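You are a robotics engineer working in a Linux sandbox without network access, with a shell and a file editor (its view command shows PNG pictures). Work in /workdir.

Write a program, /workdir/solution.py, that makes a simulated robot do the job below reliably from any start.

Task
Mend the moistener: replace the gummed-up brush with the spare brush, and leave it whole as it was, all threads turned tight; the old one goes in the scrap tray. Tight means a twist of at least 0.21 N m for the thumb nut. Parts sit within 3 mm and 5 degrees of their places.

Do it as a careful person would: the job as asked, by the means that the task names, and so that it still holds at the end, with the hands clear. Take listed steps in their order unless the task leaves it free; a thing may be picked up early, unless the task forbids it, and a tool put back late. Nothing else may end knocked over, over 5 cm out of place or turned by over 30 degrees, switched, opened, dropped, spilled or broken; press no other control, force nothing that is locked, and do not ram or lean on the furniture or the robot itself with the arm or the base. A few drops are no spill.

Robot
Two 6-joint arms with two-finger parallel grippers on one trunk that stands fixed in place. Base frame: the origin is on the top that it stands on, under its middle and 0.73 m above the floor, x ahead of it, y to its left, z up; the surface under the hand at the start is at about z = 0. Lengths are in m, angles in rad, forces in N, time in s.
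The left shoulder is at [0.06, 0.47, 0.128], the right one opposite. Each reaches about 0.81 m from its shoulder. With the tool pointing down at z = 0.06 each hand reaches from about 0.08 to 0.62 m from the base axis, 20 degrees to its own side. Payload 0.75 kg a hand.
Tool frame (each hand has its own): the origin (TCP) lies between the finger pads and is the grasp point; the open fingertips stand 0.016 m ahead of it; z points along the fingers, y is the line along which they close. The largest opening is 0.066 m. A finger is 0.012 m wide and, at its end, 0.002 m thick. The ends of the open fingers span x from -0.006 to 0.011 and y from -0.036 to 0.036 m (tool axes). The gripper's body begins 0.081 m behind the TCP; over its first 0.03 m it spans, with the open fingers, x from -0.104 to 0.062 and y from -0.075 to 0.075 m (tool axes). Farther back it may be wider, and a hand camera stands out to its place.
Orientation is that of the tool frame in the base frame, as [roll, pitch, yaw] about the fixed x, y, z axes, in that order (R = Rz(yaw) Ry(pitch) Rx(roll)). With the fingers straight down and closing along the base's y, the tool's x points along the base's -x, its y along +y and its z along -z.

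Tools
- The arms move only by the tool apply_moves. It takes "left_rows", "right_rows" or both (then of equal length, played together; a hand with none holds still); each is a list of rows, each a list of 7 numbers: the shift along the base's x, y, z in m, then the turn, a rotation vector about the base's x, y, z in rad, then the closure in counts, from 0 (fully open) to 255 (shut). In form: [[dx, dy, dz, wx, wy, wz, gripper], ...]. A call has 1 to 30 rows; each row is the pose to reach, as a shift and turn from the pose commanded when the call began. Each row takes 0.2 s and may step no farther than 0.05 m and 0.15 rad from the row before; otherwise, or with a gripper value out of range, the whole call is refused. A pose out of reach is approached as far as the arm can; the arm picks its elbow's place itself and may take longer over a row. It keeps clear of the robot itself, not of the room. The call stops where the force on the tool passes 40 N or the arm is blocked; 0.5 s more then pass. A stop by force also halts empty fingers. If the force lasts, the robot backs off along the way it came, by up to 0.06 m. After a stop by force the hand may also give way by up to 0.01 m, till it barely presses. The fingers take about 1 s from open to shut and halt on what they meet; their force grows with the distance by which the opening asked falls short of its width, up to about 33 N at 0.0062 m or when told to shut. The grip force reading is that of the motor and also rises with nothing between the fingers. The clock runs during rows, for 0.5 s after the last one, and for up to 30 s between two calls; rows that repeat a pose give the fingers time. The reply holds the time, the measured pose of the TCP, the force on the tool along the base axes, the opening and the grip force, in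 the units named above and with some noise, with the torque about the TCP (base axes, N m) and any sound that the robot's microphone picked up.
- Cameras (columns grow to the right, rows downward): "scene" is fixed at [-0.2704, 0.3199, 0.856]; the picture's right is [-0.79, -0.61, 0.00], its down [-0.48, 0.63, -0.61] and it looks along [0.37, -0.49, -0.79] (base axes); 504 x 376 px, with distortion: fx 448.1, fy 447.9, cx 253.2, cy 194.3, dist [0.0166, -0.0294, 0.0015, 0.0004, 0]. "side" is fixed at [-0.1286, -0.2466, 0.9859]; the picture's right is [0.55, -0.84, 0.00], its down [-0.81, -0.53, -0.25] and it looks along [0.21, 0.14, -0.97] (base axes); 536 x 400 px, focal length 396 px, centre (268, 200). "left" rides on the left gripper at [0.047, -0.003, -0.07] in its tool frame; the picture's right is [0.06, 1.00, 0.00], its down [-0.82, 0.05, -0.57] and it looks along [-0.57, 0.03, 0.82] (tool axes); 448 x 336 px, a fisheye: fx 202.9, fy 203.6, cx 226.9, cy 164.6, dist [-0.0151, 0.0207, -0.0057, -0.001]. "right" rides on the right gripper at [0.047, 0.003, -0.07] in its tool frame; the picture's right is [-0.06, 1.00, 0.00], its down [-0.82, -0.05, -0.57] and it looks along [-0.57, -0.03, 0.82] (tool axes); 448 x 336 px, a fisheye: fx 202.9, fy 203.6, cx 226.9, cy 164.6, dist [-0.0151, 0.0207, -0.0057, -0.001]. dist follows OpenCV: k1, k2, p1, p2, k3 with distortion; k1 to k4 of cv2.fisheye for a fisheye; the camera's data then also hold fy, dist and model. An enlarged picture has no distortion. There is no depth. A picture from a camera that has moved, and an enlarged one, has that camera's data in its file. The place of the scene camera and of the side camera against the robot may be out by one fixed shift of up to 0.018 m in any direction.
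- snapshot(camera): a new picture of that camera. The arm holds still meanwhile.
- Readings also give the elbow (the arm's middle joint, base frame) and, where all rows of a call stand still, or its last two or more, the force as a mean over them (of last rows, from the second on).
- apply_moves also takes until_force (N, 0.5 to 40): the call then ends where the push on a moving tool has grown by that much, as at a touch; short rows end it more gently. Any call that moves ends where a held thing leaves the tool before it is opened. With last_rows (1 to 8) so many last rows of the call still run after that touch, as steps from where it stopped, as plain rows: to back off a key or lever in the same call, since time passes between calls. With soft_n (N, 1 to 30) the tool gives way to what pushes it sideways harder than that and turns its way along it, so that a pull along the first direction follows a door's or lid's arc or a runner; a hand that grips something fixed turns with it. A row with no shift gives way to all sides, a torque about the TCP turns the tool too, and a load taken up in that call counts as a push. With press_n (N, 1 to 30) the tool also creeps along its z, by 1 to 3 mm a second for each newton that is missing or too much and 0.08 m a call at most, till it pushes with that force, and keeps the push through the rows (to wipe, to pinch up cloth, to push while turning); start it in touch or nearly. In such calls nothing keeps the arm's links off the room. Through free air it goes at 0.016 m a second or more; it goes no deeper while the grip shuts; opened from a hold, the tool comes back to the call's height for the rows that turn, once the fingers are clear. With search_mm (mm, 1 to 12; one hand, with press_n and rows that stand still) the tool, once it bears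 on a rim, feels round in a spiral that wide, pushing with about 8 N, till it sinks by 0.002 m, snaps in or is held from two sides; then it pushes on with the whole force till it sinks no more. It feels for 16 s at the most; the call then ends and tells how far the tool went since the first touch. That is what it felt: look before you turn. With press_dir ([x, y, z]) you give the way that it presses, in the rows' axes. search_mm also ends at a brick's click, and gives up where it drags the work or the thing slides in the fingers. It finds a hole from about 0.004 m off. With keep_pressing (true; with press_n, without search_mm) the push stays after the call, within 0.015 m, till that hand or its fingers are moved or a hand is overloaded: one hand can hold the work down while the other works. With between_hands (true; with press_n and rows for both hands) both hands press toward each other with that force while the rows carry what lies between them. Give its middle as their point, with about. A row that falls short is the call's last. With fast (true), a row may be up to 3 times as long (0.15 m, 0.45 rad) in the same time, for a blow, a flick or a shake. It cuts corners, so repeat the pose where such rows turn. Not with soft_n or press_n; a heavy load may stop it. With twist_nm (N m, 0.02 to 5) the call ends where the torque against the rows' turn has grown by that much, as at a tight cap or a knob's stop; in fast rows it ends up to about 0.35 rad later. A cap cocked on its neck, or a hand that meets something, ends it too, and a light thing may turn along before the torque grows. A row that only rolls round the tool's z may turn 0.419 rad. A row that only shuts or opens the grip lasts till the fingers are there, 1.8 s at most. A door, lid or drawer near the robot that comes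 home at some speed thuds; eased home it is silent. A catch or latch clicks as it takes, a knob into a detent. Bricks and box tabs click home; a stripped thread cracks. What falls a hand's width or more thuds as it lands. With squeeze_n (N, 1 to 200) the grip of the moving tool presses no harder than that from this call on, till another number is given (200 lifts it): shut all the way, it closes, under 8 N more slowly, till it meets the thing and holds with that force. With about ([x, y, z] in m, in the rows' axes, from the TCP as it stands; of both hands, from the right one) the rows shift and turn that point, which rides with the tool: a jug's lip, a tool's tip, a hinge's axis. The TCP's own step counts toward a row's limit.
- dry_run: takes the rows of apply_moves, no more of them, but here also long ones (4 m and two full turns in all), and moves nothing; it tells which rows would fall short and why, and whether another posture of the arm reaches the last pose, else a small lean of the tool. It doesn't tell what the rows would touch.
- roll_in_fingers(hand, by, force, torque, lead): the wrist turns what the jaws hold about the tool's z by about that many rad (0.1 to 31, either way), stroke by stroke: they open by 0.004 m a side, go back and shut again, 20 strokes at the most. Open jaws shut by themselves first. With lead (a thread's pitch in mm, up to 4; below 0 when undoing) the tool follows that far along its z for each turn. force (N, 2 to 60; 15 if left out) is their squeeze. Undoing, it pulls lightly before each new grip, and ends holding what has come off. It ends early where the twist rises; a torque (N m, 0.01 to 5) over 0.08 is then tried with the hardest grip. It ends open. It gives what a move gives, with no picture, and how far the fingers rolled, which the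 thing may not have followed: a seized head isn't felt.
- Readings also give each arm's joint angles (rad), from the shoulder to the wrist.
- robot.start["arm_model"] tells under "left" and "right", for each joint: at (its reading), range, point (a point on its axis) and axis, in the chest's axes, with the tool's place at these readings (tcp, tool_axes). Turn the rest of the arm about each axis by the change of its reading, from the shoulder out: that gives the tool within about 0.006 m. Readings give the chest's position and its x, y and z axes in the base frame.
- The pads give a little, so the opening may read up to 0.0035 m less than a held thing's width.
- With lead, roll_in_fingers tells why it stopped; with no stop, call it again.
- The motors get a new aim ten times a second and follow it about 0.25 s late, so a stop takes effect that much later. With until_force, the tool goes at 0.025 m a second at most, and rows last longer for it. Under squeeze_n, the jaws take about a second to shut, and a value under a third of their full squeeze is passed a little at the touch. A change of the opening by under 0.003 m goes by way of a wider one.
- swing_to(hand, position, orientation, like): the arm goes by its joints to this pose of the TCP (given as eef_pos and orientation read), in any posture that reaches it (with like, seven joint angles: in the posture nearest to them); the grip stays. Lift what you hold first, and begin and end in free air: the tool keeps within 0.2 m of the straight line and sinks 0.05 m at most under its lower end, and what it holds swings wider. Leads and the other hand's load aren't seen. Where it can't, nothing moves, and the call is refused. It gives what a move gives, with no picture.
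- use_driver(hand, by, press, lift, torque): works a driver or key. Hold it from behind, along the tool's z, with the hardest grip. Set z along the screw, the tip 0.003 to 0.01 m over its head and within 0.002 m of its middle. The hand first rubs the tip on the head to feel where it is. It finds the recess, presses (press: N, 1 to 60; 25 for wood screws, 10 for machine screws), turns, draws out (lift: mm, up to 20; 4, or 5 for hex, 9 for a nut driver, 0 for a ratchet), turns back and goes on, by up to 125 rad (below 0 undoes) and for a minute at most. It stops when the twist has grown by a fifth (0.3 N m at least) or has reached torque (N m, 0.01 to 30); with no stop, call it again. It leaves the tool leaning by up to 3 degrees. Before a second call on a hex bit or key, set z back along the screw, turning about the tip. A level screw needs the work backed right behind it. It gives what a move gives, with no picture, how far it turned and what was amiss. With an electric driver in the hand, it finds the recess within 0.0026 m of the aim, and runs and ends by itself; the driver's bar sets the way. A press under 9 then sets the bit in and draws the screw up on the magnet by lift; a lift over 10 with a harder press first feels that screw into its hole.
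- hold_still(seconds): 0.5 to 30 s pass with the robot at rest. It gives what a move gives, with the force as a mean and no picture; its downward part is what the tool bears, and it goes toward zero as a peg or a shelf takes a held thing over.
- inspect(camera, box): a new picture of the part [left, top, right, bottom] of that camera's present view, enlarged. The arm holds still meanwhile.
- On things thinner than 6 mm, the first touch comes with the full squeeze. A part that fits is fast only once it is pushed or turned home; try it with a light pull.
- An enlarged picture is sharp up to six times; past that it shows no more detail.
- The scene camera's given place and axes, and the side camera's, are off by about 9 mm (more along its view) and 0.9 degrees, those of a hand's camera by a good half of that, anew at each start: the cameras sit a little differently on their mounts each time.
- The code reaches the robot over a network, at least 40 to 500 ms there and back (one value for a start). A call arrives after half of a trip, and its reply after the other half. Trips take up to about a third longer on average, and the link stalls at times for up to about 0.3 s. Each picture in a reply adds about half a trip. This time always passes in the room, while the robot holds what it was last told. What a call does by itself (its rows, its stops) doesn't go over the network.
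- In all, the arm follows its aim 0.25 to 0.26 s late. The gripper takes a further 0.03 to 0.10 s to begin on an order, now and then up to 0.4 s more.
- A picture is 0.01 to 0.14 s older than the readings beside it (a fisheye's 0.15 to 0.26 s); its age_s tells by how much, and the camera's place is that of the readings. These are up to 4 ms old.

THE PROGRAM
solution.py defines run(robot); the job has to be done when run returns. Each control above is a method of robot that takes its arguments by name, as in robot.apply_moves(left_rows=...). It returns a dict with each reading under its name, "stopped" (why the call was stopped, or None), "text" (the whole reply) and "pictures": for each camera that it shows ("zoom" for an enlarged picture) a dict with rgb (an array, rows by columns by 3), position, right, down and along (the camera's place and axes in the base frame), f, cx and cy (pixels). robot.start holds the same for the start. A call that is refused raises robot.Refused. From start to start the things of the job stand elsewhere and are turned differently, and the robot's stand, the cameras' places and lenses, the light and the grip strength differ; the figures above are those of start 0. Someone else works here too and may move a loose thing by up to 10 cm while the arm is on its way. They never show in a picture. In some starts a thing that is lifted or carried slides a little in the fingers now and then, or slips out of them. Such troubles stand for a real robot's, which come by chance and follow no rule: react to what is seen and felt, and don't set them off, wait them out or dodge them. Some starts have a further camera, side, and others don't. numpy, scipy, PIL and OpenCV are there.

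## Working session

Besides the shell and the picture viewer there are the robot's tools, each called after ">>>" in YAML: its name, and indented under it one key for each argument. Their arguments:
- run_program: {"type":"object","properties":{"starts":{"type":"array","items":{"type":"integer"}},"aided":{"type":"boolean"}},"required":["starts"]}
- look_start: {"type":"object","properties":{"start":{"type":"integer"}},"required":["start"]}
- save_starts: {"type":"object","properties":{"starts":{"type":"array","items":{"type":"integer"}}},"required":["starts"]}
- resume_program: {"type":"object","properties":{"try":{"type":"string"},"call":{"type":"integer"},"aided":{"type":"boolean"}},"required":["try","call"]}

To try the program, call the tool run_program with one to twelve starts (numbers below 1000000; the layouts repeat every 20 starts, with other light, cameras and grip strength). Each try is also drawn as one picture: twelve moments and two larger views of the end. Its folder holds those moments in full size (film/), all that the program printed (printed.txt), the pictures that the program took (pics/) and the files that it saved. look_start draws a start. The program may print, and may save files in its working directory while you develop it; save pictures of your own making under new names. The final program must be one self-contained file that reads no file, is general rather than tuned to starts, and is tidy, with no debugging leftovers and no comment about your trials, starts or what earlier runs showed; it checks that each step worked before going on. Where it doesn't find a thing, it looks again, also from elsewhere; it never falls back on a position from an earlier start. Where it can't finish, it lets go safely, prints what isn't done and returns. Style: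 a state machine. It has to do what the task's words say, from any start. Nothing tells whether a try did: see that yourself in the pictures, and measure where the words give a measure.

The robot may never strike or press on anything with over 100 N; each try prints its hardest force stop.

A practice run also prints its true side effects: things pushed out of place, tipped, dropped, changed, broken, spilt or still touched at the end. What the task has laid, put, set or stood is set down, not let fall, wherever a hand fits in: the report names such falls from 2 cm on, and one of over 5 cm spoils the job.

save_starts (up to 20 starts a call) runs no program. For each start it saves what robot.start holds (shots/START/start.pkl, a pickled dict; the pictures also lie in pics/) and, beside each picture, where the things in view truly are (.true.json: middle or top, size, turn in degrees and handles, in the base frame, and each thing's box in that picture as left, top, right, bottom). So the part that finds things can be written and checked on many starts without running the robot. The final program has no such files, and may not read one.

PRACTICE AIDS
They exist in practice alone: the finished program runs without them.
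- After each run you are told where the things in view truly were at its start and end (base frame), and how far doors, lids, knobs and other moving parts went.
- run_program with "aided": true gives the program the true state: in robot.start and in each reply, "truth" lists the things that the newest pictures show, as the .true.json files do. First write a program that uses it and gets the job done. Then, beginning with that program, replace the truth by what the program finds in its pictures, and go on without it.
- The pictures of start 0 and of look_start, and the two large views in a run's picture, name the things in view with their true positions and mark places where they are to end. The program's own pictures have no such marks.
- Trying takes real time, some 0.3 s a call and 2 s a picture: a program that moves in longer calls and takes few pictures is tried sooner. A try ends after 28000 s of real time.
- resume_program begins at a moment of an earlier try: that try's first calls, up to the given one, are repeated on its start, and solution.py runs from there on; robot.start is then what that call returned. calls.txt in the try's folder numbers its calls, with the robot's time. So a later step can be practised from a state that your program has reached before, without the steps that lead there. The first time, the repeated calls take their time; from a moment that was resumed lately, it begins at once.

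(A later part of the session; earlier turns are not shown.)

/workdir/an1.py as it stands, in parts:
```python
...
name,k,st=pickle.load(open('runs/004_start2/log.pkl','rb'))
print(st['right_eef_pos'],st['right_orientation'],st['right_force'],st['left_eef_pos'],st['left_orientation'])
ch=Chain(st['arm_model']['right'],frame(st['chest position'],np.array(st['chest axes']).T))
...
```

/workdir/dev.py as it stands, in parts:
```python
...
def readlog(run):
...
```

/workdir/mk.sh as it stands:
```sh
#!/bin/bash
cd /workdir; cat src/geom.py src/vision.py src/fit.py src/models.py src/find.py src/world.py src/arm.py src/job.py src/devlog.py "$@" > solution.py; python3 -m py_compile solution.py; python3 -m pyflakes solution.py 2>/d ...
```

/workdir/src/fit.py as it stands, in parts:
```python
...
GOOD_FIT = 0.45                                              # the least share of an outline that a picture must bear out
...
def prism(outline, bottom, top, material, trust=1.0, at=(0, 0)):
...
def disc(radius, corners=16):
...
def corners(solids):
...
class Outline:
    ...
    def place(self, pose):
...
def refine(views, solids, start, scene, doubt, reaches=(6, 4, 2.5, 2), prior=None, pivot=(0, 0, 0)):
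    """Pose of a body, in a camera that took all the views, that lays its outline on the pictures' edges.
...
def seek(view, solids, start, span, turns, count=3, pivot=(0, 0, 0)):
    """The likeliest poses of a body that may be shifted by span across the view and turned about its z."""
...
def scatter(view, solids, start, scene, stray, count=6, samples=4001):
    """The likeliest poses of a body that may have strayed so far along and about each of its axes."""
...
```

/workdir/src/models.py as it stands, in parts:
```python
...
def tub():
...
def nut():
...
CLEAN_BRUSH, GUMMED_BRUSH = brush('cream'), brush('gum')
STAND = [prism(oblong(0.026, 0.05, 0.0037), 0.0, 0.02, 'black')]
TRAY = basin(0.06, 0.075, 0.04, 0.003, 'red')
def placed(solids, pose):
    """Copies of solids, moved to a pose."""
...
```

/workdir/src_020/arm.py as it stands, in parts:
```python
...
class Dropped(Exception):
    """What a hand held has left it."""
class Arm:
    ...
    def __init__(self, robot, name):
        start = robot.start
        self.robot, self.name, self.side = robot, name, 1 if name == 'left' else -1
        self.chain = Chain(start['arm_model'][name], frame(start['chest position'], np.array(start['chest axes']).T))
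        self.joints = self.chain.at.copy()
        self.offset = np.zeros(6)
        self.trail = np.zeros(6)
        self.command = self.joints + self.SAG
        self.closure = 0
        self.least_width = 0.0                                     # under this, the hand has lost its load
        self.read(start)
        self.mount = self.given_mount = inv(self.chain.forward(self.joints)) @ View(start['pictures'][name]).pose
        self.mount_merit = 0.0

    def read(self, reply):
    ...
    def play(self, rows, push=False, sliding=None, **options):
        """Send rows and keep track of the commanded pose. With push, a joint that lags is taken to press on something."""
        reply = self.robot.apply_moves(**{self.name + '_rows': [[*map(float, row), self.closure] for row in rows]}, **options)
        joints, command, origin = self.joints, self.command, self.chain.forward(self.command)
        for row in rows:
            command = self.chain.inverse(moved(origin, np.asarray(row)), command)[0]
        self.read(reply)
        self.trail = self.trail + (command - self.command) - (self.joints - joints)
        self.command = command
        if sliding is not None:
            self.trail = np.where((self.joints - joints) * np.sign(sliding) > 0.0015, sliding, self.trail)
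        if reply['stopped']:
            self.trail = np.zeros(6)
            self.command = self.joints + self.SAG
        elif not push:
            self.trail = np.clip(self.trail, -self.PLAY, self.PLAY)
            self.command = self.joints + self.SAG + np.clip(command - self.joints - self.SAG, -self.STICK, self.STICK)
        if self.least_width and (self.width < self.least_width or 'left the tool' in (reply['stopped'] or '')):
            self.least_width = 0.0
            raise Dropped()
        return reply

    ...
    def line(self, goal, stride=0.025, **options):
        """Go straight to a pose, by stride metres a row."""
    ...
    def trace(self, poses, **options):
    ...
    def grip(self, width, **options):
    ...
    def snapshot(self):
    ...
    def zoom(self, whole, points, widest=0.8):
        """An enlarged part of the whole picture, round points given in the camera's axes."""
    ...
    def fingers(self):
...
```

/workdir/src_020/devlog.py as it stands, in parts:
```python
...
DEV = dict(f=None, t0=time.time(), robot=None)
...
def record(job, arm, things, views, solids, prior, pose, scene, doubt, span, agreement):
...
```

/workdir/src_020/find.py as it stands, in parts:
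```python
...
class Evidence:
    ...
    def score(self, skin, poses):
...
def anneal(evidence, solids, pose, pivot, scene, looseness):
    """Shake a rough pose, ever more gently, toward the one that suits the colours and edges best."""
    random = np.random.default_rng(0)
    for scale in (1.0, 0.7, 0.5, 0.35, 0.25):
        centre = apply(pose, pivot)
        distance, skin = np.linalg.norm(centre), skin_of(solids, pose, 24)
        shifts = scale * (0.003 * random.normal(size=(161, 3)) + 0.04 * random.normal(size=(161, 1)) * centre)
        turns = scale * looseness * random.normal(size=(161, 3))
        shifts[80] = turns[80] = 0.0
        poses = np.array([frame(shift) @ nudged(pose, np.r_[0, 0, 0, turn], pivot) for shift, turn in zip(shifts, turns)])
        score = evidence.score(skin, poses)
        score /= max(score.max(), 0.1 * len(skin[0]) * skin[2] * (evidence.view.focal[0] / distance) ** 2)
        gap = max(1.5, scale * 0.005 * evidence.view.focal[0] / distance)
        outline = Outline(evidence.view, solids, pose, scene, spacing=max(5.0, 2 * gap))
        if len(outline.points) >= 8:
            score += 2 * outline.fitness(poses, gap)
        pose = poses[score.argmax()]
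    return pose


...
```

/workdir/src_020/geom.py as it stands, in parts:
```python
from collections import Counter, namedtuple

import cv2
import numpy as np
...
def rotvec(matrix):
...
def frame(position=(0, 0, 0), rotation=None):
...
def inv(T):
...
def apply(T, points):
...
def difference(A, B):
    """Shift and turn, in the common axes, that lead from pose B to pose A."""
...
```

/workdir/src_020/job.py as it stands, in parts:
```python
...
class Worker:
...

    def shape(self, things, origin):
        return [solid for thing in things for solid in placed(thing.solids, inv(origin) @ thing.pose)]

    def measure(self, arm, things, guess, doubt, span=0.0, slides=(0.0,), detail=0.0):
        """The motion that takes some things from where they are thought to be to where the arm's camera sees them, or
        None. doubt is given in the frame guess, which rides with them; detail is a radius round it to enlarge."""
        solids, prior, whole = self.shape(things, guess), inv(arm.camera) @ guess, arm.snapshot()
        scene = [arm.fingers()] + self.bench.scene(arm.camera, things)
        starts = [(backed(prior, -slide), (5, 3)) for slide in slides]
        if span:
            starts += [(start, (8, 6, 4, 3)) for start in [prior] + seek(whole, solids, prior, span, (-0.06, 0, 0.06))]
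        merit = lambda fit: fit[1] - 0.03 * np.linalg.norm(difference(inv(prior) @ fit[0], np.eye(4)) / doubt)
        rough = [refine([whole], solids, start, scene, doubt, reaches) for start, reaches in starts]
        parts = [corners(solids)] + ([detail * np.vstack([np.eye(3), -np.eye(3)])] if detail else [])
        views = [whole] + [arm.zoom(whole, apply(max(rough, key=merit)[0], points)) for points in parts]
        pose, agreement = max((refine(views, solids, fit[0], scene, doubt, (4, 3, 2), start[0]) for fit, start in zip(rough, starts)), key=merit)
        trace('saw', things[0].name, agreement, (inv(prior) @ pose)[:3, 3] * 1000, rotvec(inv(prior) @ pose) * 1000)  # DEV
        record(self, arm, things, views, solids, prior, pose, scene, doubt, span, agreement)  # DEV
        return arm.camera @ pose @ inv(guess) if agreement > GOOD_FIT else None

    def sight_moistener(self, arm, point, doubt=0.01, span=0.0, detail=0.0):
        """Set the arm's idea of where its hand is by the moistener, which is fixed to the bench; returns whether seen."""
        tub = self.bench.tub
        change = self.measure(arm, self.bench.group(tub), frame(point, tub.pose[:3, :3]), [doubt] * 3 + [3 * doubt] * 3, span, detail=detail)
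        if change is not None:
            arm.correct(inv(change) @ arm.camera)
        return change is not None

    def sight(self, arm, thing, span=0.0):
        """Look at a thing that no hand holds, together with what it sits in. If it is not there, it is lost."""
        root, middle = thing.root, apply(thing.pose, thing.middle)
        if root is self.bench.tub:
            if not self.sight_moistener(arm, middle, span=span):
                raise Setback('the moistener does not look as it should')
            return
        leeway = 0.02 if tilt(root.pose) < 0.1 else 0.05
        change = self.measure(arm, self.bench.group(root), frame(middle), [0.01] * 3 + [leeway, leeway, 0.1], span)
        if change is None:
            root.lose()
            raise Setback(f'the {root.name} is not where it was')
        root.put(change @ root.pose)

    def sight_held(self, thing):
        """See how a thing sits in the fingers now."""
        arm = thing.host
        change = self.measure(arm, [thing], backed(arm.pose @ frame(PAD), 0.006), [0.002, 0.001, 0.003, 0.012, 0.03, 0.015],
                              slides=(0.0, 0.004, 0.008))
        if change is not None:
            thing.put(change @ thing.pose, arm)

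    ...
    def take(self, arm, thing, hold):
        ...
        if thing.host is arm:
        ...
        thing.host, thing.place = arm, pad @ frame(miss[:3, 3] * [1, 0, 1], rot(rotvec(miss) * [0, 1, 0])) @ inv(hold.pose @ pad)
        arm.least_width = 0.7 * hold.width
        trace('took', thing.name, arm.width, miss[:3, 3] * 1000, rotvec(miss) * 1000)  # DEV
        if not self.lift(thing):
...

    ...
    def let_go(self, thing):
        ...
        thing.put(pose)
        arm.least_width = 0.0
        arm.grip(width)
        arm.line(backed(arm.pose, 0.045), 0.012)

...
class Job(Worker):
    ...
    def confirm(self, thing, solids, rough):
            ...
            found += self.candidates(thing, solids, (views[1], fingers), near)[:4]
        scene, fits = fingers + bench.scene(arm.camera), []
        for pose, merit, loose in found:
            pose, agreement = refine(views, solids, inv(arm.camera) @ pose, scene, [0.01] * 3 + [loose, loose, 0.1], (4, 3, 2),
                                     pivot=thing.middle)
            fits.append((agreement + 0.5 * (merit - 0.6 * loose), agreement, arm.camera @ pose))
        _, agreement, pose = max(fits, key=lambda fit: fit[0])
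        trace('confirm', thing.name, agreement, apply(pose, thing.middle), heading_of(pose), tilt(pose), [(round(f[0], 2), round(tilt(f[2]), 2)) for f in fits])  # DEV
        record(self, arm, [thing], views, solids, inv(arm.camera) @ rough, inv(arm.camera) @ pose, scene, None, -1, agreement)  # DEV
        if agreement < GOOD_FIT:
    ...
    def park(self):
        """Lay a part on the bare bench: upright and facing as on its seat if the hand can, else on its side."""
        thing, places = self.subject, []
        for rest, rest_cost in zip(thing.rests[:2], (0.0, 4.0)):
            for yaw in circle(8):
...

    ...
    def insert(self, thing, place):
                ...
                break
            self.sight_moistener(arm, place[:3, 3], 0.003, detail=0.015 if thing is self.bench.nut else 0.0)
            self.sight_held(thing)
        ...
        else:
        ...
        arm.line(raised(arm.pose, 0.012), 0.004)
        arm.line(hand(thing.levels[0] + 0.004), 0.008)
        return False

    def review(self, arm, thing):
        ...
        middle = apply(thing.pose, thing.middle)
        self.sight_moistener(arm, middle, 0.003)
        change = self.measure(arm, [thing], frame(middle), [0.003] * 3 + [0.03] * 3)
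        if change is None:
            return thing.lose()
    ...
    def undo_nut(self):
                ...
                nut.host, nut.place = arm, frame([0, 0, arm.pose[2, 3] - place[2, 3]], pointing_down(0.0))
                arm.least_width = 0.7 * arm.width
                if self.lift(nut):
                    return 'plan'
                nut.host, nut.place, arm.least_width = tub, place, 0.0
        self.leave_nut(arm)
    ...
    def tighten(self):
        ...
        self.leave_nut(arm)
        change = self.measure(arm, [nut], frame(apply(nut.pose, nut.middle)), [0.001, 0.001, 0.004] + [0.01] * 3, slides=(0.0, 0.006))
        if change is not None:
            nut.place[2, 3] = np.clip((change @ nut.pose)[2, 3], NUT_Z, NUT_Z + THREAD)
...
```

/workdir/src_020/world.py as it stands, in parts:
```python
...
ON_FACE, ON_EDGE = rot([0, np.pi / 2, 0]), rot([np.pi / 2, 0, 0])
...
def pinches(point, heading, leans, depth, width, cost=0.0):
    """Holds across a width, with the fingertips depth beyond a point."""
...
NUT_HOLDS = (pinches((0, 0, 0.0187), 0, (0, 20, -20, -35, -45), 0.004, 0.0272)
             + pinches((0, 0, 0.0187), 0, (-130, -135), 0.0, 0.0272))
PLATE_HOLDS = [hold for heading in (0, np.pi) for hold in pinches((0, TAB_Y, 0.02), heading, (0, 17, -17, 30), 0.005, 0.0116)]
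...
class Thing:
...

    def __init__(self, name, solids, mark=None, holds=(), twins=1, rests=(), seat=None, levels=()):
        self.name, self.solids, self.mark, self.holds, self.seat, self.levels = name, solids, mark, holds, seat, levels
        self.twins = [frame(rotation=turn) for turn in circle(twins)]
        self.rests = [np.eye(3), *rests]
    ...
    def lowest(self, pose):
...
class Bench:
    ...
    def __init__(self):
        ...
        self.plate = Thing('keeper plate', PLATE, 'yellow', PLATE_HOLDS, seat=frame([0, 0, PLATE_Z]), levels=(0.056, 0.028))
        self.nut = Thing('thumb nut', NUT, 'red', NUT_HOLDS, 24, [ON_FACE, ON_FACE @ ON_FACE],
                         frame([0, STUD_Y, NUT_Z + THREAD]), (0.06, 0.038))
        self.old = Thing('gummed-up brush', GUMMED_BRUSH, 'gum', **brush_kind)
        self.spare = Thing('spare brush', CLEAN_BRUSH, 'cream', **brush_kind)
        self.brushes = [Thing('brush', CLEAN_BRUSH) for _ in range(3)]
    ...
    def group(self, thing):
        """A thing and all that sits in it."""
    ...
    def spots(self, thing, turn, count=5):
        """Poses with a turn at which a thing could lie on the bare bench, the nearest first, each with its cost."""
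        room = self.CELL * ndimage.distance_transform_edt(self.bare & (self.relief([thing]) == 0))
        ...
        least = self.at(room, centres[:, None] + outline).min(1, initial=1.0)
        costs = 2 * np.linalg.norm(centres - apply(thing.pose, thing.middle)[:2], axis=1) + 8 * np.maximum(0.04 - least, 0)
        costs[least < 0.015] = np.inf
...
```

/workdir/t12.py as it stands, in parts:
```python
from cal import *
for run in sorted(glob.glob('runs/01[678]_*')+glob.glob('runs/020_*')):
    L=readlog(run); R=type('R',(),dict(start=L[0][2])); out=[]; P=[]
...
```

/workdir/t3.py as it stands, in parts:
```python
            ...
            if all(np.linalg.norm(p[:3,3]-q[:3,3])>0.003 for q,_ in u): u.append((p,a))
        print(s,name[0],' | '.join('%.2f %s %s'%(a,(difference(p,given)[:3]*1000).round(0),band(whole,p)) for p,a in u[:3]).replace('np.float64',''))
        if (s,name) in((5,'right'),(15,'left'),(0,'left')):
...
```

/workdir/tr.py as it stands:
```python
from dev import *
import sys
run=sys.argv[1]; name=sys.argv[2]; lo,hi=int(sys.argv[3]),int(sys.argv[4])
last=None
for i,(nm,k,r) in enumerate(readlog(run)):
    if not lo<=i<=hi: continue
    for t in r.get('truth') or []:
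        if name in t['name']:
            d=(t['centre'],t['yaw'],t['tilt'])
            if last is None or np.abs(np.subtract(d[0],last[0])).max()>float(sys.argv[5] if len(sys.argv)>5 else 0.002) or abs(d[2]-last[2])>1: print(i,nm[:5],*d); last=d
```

View /workdir/pics/m.png

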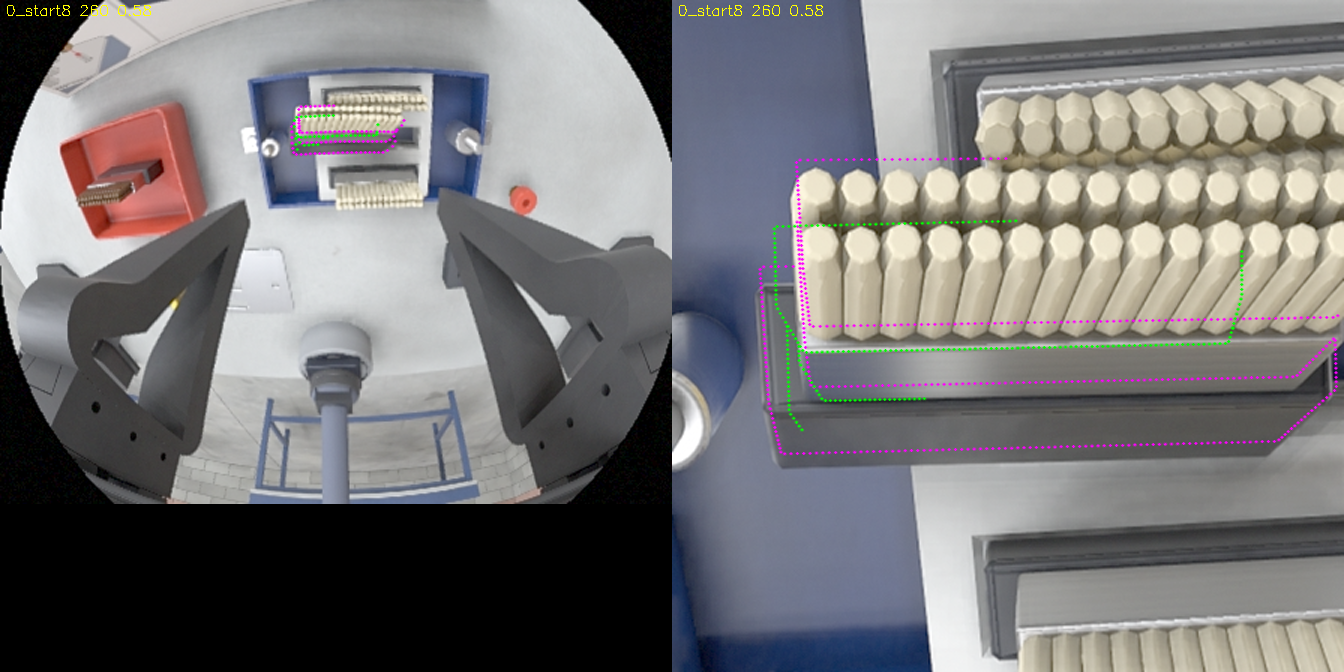

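```bash
cd /workdir && f(){ grep -v "feel\|stroke" runs/020_start$1/trace.txt | awk -v a=$2 -v b=$3 '$1>=a && $1<=b' | sed 's/np.float64//g' | cut -c1-150; }; echo S2; f 2 150 260; python3 tr.py runs/020_start2 plate 150 260 0.02; echo S3; f 3 45 100; echo S9; f 9 320 332; python3 tr.py runs/020_start9 plate 320 335 0.01
```

```text
S2
155 saw keeper plate 0.853 [-0.67   0.017 -0.29 ] [-3.1  2.1 -2.8]
155 INJECT ('plate', 'park', 0.0)
157 == search_plate real 444 cpu 50
160 candidate keeper plate 0.909 [0.246 0.054 0.055] -0.00888 0.0131
164 confirm keeper plate 0.822 [0.247 0.053 0.057] -0.00646 0.00852 [(1.26, (0.01)), ((1.26), (0.01)), ((1.26), (0.01)), (1.19, (0.01)), (1.26, (0.01)
164      truth [0.24, 0.05, 0.056] -90 0
164 == park_plate real 481 cpu 66
164 chose keeper plate left 0 0.639 [0.4 0.3 0. ] 0.000478 0
168 saw moistener 0.861 [-0.176 -0.251 -0.996] [-1.2 -5.8 -4.8]
171 saw moistener 0.819 [0.662 0.25  0.71 ] [ 2.7 -0.2  2.8]
182 took keeper plate 0.0113 [-0.481 -0.436  0.047] [ 0.5 -1.7 -1.2]
188 saw keeper plate 0.85 [-0.835  0.025 -0.732] [9.3 9.6 2.1]
192 saw keeper plate 0.857 [-0.113 -0.008  0.357] [-7.3  0.2 -1.7]
200 set down 0.477
202 == scrap_gummed-up real 547 cpu 72
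202 chose gummed-up brush left 0 0.113 [ 0.231  0.295 -0.011] -3.14 0.0169
207 saw moistener 0.794 [ 0.467 -0.115  0.83 ] [-4.   6.  -1.5]
210 saw moistener 0.731 [ 0.006 -0.602  0.871] [-1.7 -4.9  1.5]
221 took gummed-up brush 0.0118 [-0.685  0.088 -0.992] [1.5 0.5 3.1]
227 saw gummed-up brush 0.772 [ 0.341 -0.005  0.965] [-1.1  0.9 -0.1]
231 saw scrap tray 0.723 [-1.6 -2.3  6.1] [-10.    5.9   7. ]
234 saw gummed-up brush 0.717 [-0.002  0.099  0.774] [ -4.9 -10.2  -4.2]
240 set down 3.99
242 == seat_spare real 612 cpu 77
242 chose spare brush right 1 0.192 [0.245 0.055 0.008] 0.000478 0
250 saw moistener 0.801 [-1.  -1.  -1.2] [  0.6 -17.8  -1.9]
255 saw brush stand 0.805 [0.7 0.7 1.3] [ 2.7 36.6 -5.9]
258 saw brush stand 0.744 [ 0.798  0.804 -0.948] [0.3 5.6 0.5]
150 apply [0.239, 0.051, 0.066] -89.0 0
153 apply [0.24, 0.05, 0.117] -90.0 0
156 apply [0.24, 0.05, 0.056] -90.0 0
185 apply [0.24, 0.05, 0.081] -90.0 0
186 apply [0.24, 0.051, 0.115] -90.0 0
189 apply [0.395, 0.299, 0.068] -91.0 1
190 apply [0.402, 0.299, 0.041] -90.0 1
197 apply [0.398, 0.298, 0.02] -90.0 1
S3
46 == search_tray real 143 cpu 21
48 candidate scrap tray 0.769 [ 0.248  0.243 -0.003] 3.13 0.0844
53 confirm scrap tray 0.803 [0.226 0.23  0.016] 0.0143 0.02 [(1.2, (0.02)), (1.2, (0.03)), (1.19, (0.03))]
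53      truth [0.23, 0.24, 0.02] -90 0
53 == search_stand real 195 cpu 29
56 candidate brush stand 0.931 [ 0.313 -0.221 -0.009] -3.12 0.0138
61 confirm brush stand 0.397 [ 0.289 -0.226  0.002] -3.1 0.0555 [(0.75, (0.06)), (0.74, (0.05)), (0.73, (0.05))]
61      truth [0.296, -0.219, 0.01] -89 0
61 candidate brush stand 0.919 [ 0.309 -0.216 -0.003] -3.1 0.0273
61 candidate brush stand 0.884 [ 0.297 -0.201  0.016] 0.0659 0.021
61 candidate brush stand 0.102 [ 0.59  -0.237 -0.154] 0.392 0.0172
62 candidate brush stand 0.286 [ 0.41  -0.131  0.089] 2.87 0.0913
68 confirm brush stand 0.418 [ 0.472 -0.271 -0.053] 0.321 0.0528 [((0.39), (0.09)), ((0.39), (0.06)), ((0.21), (0.04)), ((0.43), (0.05))]
68      truth [0.296, -0.219, 0.01] -89 0
68 candidate brush stand 0.194 [ 0.308 -0.214 -0.041] 0.0323 0.088
68 candidate brush stand 0.191 [ 0.314 -0.212 -0.063] -3.12 0.107
68 candidate brush stand 0.187 [ 0.377 -0.131  0.154] 2.48 0.027
73 candidate brush stand 0.741 [ 0.296 -0.231  0.016] 0.0435 0.0413
73 candidate brush stand 0.737 [ 0.296 -0.234  0.014] -3.11 0.011
73 candidate brush stand 0.69 [ 0.294 -0.222  0.023] 0.049 0.0548
73 candidate brush stand 0.0783 [ 0.445  0.034 -0.053] 1.54 0.0642
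75 candidate brush stand 0.818 [ 0.301 -0.231  0.018] -3.1 0.023
75 candidate brush stand 0.779 [ 0.3   -0.222  0.022] 0.0517 0.0361
75 candidate brush stand 0.766 [ 0.301 -0.227  0.017] 0.0499 0.0833
75 candidate brush stand 0.143 [ 0.469 -0.274 -0.003] 0.102 0.0971
77 candidate brush stand 0.72 [ 0.307 -0.235  0.013] 0.0541 0.134
77 candidate brush stand 0.708 [ 0.304 -0.208  0.022] 0.0393 0.138
77 candidate brush stand 0.666 [ 0.309 -0.259  0.007] -3.06 0.0667
77 candidate brush stand 0.159 [ 0.526 -0.351 -0.043] 0.668 0.12
81 candidate brush stand 0.0922 [ 0.507 -0.113 -0.046] 2.94 0.0806
81 candidate brush stand 0.0845 [ 0.509 -0.104 -0.059] 0.251 0.0694
81 candidate brush stand 0.0677 [ 0.518 -0.094 -0.057] 2.31 0.00972
81 candidate brush stand -0.018 [ 0.238  0.086 -0.054] 3.03 0.0529
83 candidate brush stand 0.612 [ 0.291 -0.229  0.005] 0.0456 0.0218
83 candidate brush stand 0.58 [ 0.291 -0.229  0.007] 0.0381 0.0324
83 candidate brush stand 0.552 [ 0.292 -0.229  0.006] -3.12 0.0504
83 candidate brush stand 0.00255 [ 0.507 -0.195 -0.055] 2.14 0.0605
85 candidate brush stand 0.689 [ 0.286 -0.222 -0.001] -3.13 0.0616
85 candidate brush stand 0.68 [ 0.287 -0.22  -0.002] 0.0306 0.0282
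85 candidate brush stand 0.679 [ 0.286 -0.222 -0.   ] 0.0236 0.0212
85 candidate brush stand 0.16 [ 0.463 -0.028 -0.019] 3.03 0.072
85 == search_stand real 330 cpu 64
87 candidate brush stand 0.931 [ 0.313 -0.221 -0.009] -3.12 0.0138
92 confirm brush stand 0.585 [ 0.289 -0.227  0.007] 0.0353 0.0426 [(0.97, (0.04)), (0.87, (0.03)), (0.95, (0.04))]
92      truth [0.296, -0.219, 0.01] -89 0
92 == undo_nut_nut real 361 cpu 76
99 saw moistener 0.745 [-2.  -0.7 -1.1] [4.  2.1 0.7]
S9
323 saw keeper plate 0.857 [-0.647 -0.209 -0.354] [0.9 3.  1.9]
325 INJECT ('plate', 'seat', 0.7)
327 == park_plate real 746 cpu 83
331 saw keeper plate 0.853 [-2.3  0.1  9.3] [ -3.4   1.9 -12.2]
320 apply [0.283, -0.397, 0.03] -90.0 0
321 apply [0.282, -0.398, 0.043] -89.0 0
324 apply [0.283, -0.398, 0.059] -89.0 0
325 apply [0.215, -0.188, 0.11] -89.0 1
326 apply [0.22, -0.178, 0.078] -84.0 25
327 apply [0.218, -0.187, 0.1] -88.0 1
328 apply [0.285, -0.396, 0.054] -90.0 2
329 apply [0.284, -0.398, 0.031] -89.0 1
334 apply [0.282, -0.397, 0.019] -90.0 1
```

```bash
cd /workdir && f(){ grep -v "feel\|stroke" runs/020_start$1/trace.txt | awk -v a=$2 -v b=$3 '$1>=a && $1<=b' | sed 's/np.float64//g' | cut -c1-150; }; echo S2; f 2 325 470 | grep -v candidate; python3 tr.py runs/020_start2 plate 330 470 0.012; grep -h "confirm brush stand\|confirm scrap\|confirm moist" runs/01[678]*/trace.txt runs/020*/trace.txt | awk '{k=$3; v=($3=="moistener")?$4:$5; a[k]=a[k]" "v} END{for(k in a) print k,a[k]}'; python3 vm.py runs/020_start3 61
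```

```text
S2
328 saw moistener 0.798 [-1.8 -0.3 -0.6] [-2.5  4.5  2.2]
332 saw keeper plate 0.873 [-0.304 -0.401  0.24 ] [-0.7  0.3 -6.6]
335 saw keeper plate 0.836 [0.191 0.301 0.56 ] [ 0.876 -0.15   0.39 ]
348 took keeper plate 0.0115 [ 0.588 -0.208 -0.753] [-2.   0.1  1.9]
353 saw keeper plate 0.792 [-0.342  0.02   0.082] [-1.8 14.6  2.4]
354 == search_plate real 776 cpu 90
355 == search_plate real 784 cpu 95
362 confirm keeper plate 0.787 [0.401 0.306 0.017] -0.00781 0.00934 [(1.2, (0.01)), (1.2, (0.01)), (1.12, (0.01)), (1.12, (0.01)), (1.19, (0.01)), (1.
362      truth [0.398, 0.304, 0.018] -90 0
362 == seat_plate real 825 cpu 114
362 chose keeper plate left 2 0.436 [0.245 0.055 0.038] 0.000478 0
366 saw moistener 0.802 [ 0.14  -0.163 -0.173] [ 0.   3.9 -0.5]
370 saw keeper plate 0.856 [-1.9 -0.7  0.9] [ -8.8 -10.   -1.4]
373 saw keeper plate 0.813 [0.341 0.266 0.68 ] [-0.2 -1.4  0.3]
386 took keeper plate 0.0114 [-0.603 -0.149 -0.626] [ 0.3 -1.6  2.2]
391 saw keeper plate 0.791 [ 0.042  0.001 -0.021] [ 0.8 14.   2.6]
396 saw moistener 0.588 [-1.5  0.4  0.5] [ 0.386 -0.248 -0.961]
398 saw keeper plate 0.816 [0.034 0.001 0.065] [-1.2 -1.   1. ]
409 saw moistener 0.67 [0.53  0.022 0.542] [ 0.557 -0.238  0.006]
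411 saw keeper plate 0.854 [0.315 0.029 0.16 ] [-0.5 -9.2 -1.6]
423 saw keeper plate 0.874 [ 0.01  -0.016 -0.329] [-3.5  1.  -2.2]
423 inserted [ 0.2 -0.1 -0.6  1.   2.3 -2.8]
427 saw moistener 0.819 [ 0.9 -1.  -1. ] [ 2.6  1.6 -0.5]
429 saw keeper plate 0.863 [-0.983  0.703 -0.169] [ -3.  -10.4  -0.5]
429 == seat_nut real 927 cpu 122
429 chose thumb nut right 0 0.00739 [ 0.245 -0.021  0.05 ] 1.05 0
437 saw moistener 0.779 [ 0.619 -0.262  0.994] [-11.7 -23.3  -4.6]
441 saw thumb nut 0.704 [0.1 0.6 1.3] [3.5 0.7 4.7]
444 saw thumb nut 0.691 [ 0.816  0.366 -0.384] [ 2.6  0.7 -5.4]
458 took thumb nut 0.0266 [ 0.318  0.333 -0.445] [-0.6 -1.8  2.9]
463 saw thumb nut 0.778 [-0.765 -0.028  0.801] [-0.1 -6.9 -0.6]
468 saw moistener 0.811 [-0.263  0.288  0.056] [ 0.5 -3.6  0.9]
470 saw thumb nut 0.796 [ 0.056 -0.019 -0.044] [-1.  -5.9  0.3]
330 apply [0.399, 0.297, 0.018] -90.0 0
351 apply [0.399, 0.298, 0.043] -91.0 0
354 apply [0.398, 0.304, 0.018] -90.0 0
389 apply [0.398, 0.305, 0.044] -90.0 0
392 apply [0.399, 0.304, 0.07] -90.0 0
393 apply [0.238, 0.053, 0.113] -90.0 0
403 apply [0.239, 0.051, 0.099] -90.0 0
407 apply [0.239, 0.051, 0.086] -90.0 0
415 apply [0.24, 0.05, 0.072] -90.0 1
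418 apply [0.24, 0.05, 0.059] -90.0 0
scrap  0.845 0.839 0.75 0.857 0.783 0.801 0.843 0.75 0.842 0.835 0.814 0.86 0.841 0.76 0.828 0.847 0.834 0.793 0.918 0.851 0.846 0.749 0.871 0.827 0.847 0.803 0.813 0.824 0.703 0.748 0.9 0.823
moistener  0.852 0.744 0.721 0.811 0.816 0.863 0.864 0.833 0.895 0.837 0.841 0.855 0.791 0.858 0.861 0.814 0.848 0.706 0.877 0.854 0.858 0.707 0.896 0.858 0.861 0.814 0.662 0.725 0.841 0.802 0.806 0.877
brush  0.632 0.837 0.683 0.691 0.676 0.705 0.685 0.709 0.625 0.707 0.844 0.723 0.663 0.878 0.757 0.703 0.763 0.943 0.568 0.83 0.637 0.653 0.633 0.664 0.713 0.397 0.418 0.585 0.719 0.944 0.732 0.657 0.548 0.867
```

View /workdir/pics/m.png

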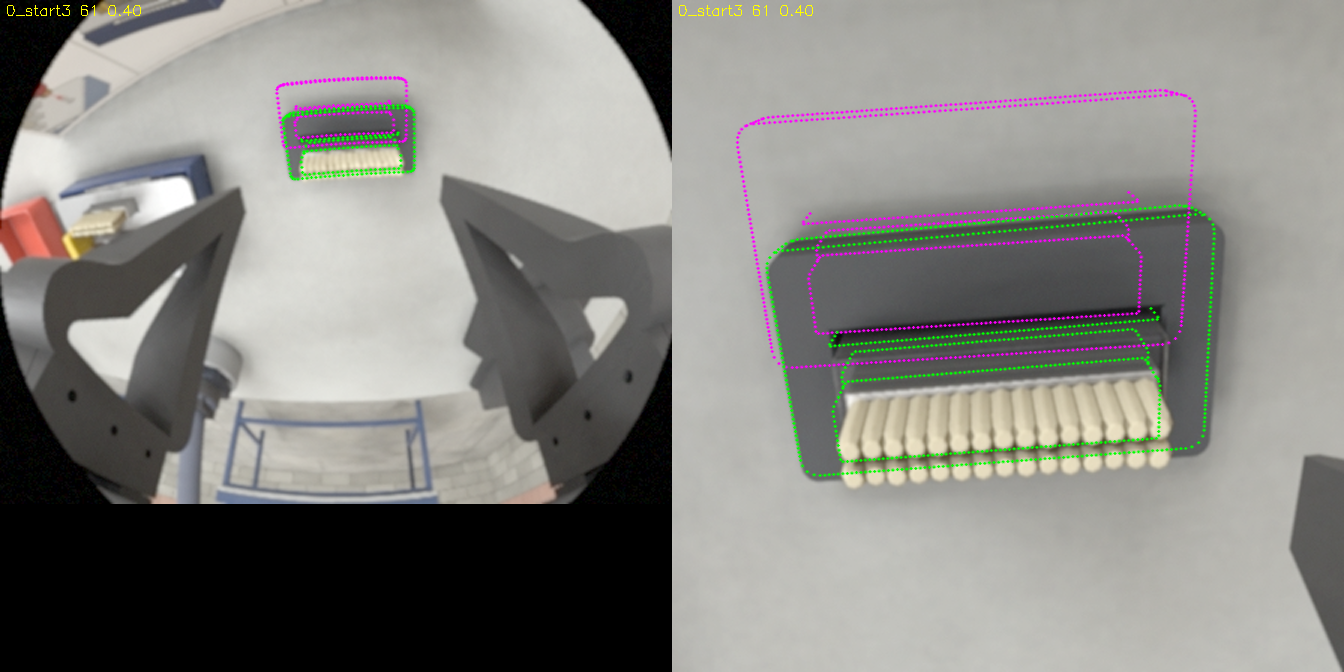

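```bash
cd /workdir && python3 - <<'E'
from dev import *
L=readlog('runs/020_start2')
for i in (354,355,356):
    nm,k,r=L[i]; print(i,nm,{a:(len(b),np.round(b[-1],3).tolist()) if 'rows' in a else b for a,b in k.items()},r['stopped'],r['left_eef_pos'],r['left_force'],r['left_gripper_width'],r['text'][-260:].replace('\n',' | '))
from collections import Counter
c=Counter()
for run in glob.glob('runs/01[678]_*')+glob.glob('runs/020_*'):
    for i,(nm,k,r) in enumerate(readlog(run)):
        if r.get('stopped') and 'torque' not in r['stopped']: print(run[5:],i,r['stopped'][:110])
E
```

```text
354 apply_moves {'left_rows': (2, [-0.001, 0.001, 0.027, 0.001, -0.0, 0.002, 255.0])} None [0.4063, 0.3548, 0.0829] [-1.9, 1.1, -6.8] 0.0  [0.501, -0.536, 0.0, 2.075, 0.113, 1.611, -0.084] | right_elbow: [-0.0301, -0.5203, 0.4153] | left joints allow a turn about the tool's z of: [3.316, -2.618] | chest position: [-0.0001, 0.0001, 0.1278] | chest axes: [[1.0, 0.0, 0.0], [0.0, 1.0, 0.0], [0.0, 0.0, 1.0]]
355 apply_moves {'left_rows': (5, [-0.009, -0.051, 0.125, -0.003, -0.288, 0.007, 255.0])} stopped in row 1 (left hand): the held thing left the tool; the commanded pose is now the measured one [0.4078, 0.3531, 0.0906] [0.3, -0.4, 4.0] 0.0 allow a turn about the tool's z of: [3.316, -2.618] | chest position: [-0.0001, 0.0001, 0.1278] | chest axes: [[1.0, 0.0, 0.0], [0.0, 1.0, 0.0], [0.0, 0.0, 1.0]] | stopped in row 1 (left hand): the held thing left the tool; the commanded pose is now the measured one
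356 apply_moves {'left_rows': (5, [-0.008, -0.051, 0.125, -0.007, -0.294, 0.009, 255.0])} None [0.4013, 0.3049, 0.1995] [-1.6, 0.8, -7.0] 0.0  [0.501, -0.538, 0.0, 2.073, 0.113, 1.611, -0.084] | right_elbow: [-0.0301, -0.5203, 0.4153] | left joints allow a turn about the tool's z of: [3.491, -2.443] | chest position: [-0.0001, 0.0001, 0.1278] | chest axes: [[1.0, 0.0, 0.0], [0.0, 1.0, 0.0], [0.0, 0.0, 1.0]]
018_start18 215 stopped in row 1 (left hand): the force on the tool passed its limit at 43 N (the readings are from after the 
020_start2 355 stopped in row 1 (left hand): the held thing left the tool; the commanded pose is now the measured one
020_start0 136 stopped in row 6 (right hand): the force on the tool passed its limit at 40 N (the readings are from after the
```

```bash
cd /workdir && python3 - <<'E'
def sub(path,*pairs):
    s=open(path).read()
    for a,b in pairs:
        assert s.count(a)==1,(path,a,s.count(a))
        s=s.replace(a,b)
    open(path,'w').write(s)
sub('src/models.py',("STAND = [prism","TUFTS = [prism(disc(0.0016, 8), 0.0717, 0.072, 'tuft', 0.3, (x, 0.00395 * k)) for x in (-0.0026, 0.0026) for k in range(-7, 8)]\nSTAND = [prism"))
sub('src/world.py',
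("""    it can lie, and levels the heights over its seat at which a hand that brings it looks again.\"\"\"""",
 """    it can lie, levels the heights over its seat at which a hand that brings it looks again, and trim is finer detail
    that helps when it is looked at by itself.\"\"\""""),
("seat=None, levels=()):\n        self.name, self.solids, self.mark, self.holds, self.seat, self.levels = name, solids, mark, holds, seat, levels\n",
 "seat=None, levels=(), trim=()):\n        self.name, self.solids, self.trim, self.mark = name, solids, list(trim), mark\n        self.holds, self.seat, self.levels = holds, seat, levels\n"),
("[ON_FACE, ON_FACE @ ON_FACE]","[ON_FACE.T, ON_FACE @ ON_FACE]"),
("CLEAN_BRUSH, 'cream', **brush_kind)","CLEAN_BRUSH, 'cream', trim=TUFTS, **brush_kind)"),
("pinches((0, 0, 0.0187), 0, (-130, -135), 0.0, 0.0272))","pinches((0, 0, 0.0187), 0, (-130, -135, -180), 0.0, 0.0272))"),
("costs = 2 * np.linalg.norm(centres - apply(thing.pose, thing.middle)[:2], axis=1) + 8 * np.maximum(0.04 - least, 0)",
 "distance = np.linalg.norm(centres - apply(thing.pose, thing.middle)[:2], axis=1)\n        costs = 2 * np.abs(distance - 0.06) + 8 * np.maximum(0.04 - least, 0)"),
("at which a thing could lie on the bare bench, the nearest first,","at which a thing could lie on the bare bench nearby,"))
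sub('src/find.py',("score /= max(score.max(), 0.1 * len(skin[0]) * skin[2] * (evidence.view.focal[0] / distance) ** 2)",
 "score /= max(score.max(), 0.1 * len(skin[0]) * skin[2] * (evidence.view.focal[0] / distance) ** 2, 1.0)"))
sub('src/arm.py',("""        if self.least_width and (self.width < self.least_width or 'left the tool' in (reply['stopped'] or '')):
            self.least_width = 0.0
            raise Dropped()""","""        if self.load_width and (self.width < 0.7 * self.load_width or 'left the tool' in (reply['stopped'] or '')):
            width, self.load_width = self.load_width, 0.0
            self.grip(width + 0.007)
            raise Dropped()"""),
("self.least_width = 0.0                                     # under this, the hand has lost its load","self.load_width = 0.0"))
s=open('src/job.py').read()
a=s.index("    def shape(self"); b=s.index("    def sight_moistener")
s=s[:a]+'''    def measure(self, arm, things, guess, doubt, span=0.0, stray=None, detail=0.0):
        """The motion that takes some things from where they are thought to be to where the arm's camera sees them, or
        None. They are sought within span across the view, or as far as stray along and about the axes of guess, a frame
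        that rides with them; doubt is given in these axes too, and detail is a radius round its origin to enlarge."""
        solids = [solid for thing in things for solid in placed(thing.solids + thing.trim * (len(things) == 1), inv(guess) @ thing.pose)]
        prior, whole = inv(arm.camera) @ guess, arm.snapshot()
        scene = [arm.fingers()] + self.bench.scene(arm.camera, things)
        if stray is None:
            starts = [(start, (8, 6, 4, 3)) for start in [prior] + seek(whole, solids, prior, span, (-0.06, 0, 0.06))]
        else:
            starts = [(start, (5, 3)) for start in scatter(whole, solids, prior, scene, stray)]
        starts.append((prior, (5, 3)))
        merit = lambda fit: fit[1] - 0.025 * np.linalg.norm(difference(inv(prior) @ fit[0], np.eye(4)) / doubt)
        rough = [refine([whole], solids, start, scene, doubt, reaches) for start, reaches in starts]
        parts = [corners(solids)] + ([detail * np.vstack([np.eye(3), -np.eye(3)])] if detail else [])
        views = [whole] + [arm.zoom(whole, apply(max(rough, key=merit)[0], points)) for points in parts]
        fits = [refine(views, solids, fit[0], scene, doubt, (4, 3, 2), start[0]) for fit, start in zip(rough, starts)]
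        pose, agreement = max(fits, key=merit)
        trace('saw', things[0].name, agreement, (inv(prior) @ pose)[:3, 3] * 1000, rotvec(inv(prior) @ pose) * 1000)  # DEV
        record(self, arm, things, views, solids, prior, pose, scene, doubt, span, agreement)  # DEV
        return arm.camera @ pose @ inv(guess) if agreement > GOOD_FIT else None

'''+s[b:]
open('src/job.py','w').write(s)
sub('src/job.py',
("def measure(self, arm, things, guess, doubt, span=0.0,","def measure(self, arm, things, guess, doubt, span=0.012,"),
("def sight_moistener(self, arm, point, doubt=0.01, span=0.0, detail=0.0):","def sight_moistener(self, arm, point, doubt=0.01, span=0.012, detail=0.0):"),
("""        change = self.measure(arm, self.bench.group(tub), frame(point, tub.pose[:3, :3]), [doubt] * 3 + [3 * doubt] * 3, span, detail=detail)""",
 """        doubts = [doubt] * 3 + [0.01 + 2 * doubt] * 3
        change = self.measure(arm, self.bench.group(tub), frame(point, tub.pose[:3, :3]), doubts, span, detail=detail)"""),
("def sight(self, arm, thing, span=0.0):","def sight(self, arm, thing, span=0.012):"),
("""[0.002, 0.001, 0.003, 0.012, 0.03, 0.015],
                              slides=(0.0, 0.004, 0.008))""","""[0.004, 0.001, 0.005, 0.012, 0.05, 0.015],
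                              stray=[0.01, 0, 0.011, 0, 0.12, 0])"""),
("        arm.least_width = 0.7 * hold.width\n","        arm.load_width = hold.width\n"),
("        arm.least_width = 0.0\n","        arm.load_width = 0.0\n"),
("arm.least_width = 0.7 * arm.width","arm.load_width = arm.width"),
("nut.host, nut.place, arm.least_width = tub, place, 0.0","nut.host, nut.place, arm.load_width = tub, place, 0.0"),
("[0.001, 0.001, 0.004] + [0.01] * 3, slides=(0.0, 0.006))","[0.001, 0.001, 0.004] + [0.01] * 3,\n                              stray=[0, 0, 0.009, 0, 0, 0])"),
("self.sight_moistener(arm, place[:3, 3], 0.003, detail","self.sight_moistener(arm, place[:3, 3], 0.005, detail"),
("        arm.line(hand(thing.levels[0] + 0.004), 0.008)\n","        arm.line(hand(thing.levels[0] + 0.012), 0.008)\n"),
("""        self.sight_moistener(arm, middle, 0.003)
        change = self.measure(arm, [thing], frame(middle), [0.003] * 3 + [0.03] * 3)
""","""        self.sight_moistener(arm, middle, 0.005)
        change = self.measure(arm, [thing], frame(middle, thing.pose[:3, :3]), [0.004] * 3 + [0.1, 0.03, 0.03],
                              stray=[0, 0.012, 0.012, 0.4, 0, 0])
"""),
("""        scene, fits = fingers + bench.scene(arm.camera), []
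        for pose, merit, loose in found:
            pose, agreement = refine(views, solids, inv(arm.camera) @ pose, scene, [0.01] * 3 + [loose, loose, 0.1], (4, 3, 2),
                                     pivot=thing.middle)
            fits.append((agreement + 0.5 * (merit - 0.6 * loose), agreement, arm.camera @ pose))
        _, agreement, pose = max(fits, key=lambda fit: fit[0])
""","""        scene, fits = fingers + bench.scene(arm.camera), []
        for (start, merit, loose), reaches in product(found, [(4, 3, 2), (10, 7, 4, 3, 2)]):
            pose, agreement = refine(views, solids + thing.trim, inv(arm.camera) @ start, scene, [0.01] * 3 + [loose, loose, 0.1],
                                     reaches, pivot=thing.middle)
            sunk = 0.0 if thing is bench.tub else max(-0.012 - thing.lowest(arm.camera @ pose), 0.0)
            fits.append((agreement + 0.5 * (merit - 0.6 * loose) - 15 * sunk, agreement - 8 * sunk, arm.camera @ pose))
        _, agreement, pose = max(fits, key=lambda fit: fit[0])
"""),
("for rest, rest_cost in zip(thing.rests[:2], (0.0, 4.0)):","for rest, rest_cost in zip(thing.rests, (0.0, 4.0, 10.0)):"),
("upright and facing as on its seat if the hand can, else on its side.","upright and facing as on its seat if the hand can, else as near to that as it can."),
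)
sub('src/geom.py',("from collections import Counter, namedtuple\n","from collections import Counter, namedtuple\nfrom itertools import product\n"))
E
grep -n "least_width\|self.shape\|slides" src/{arm,job,world,inject,devlog}.py
```

```text
(no output)
```

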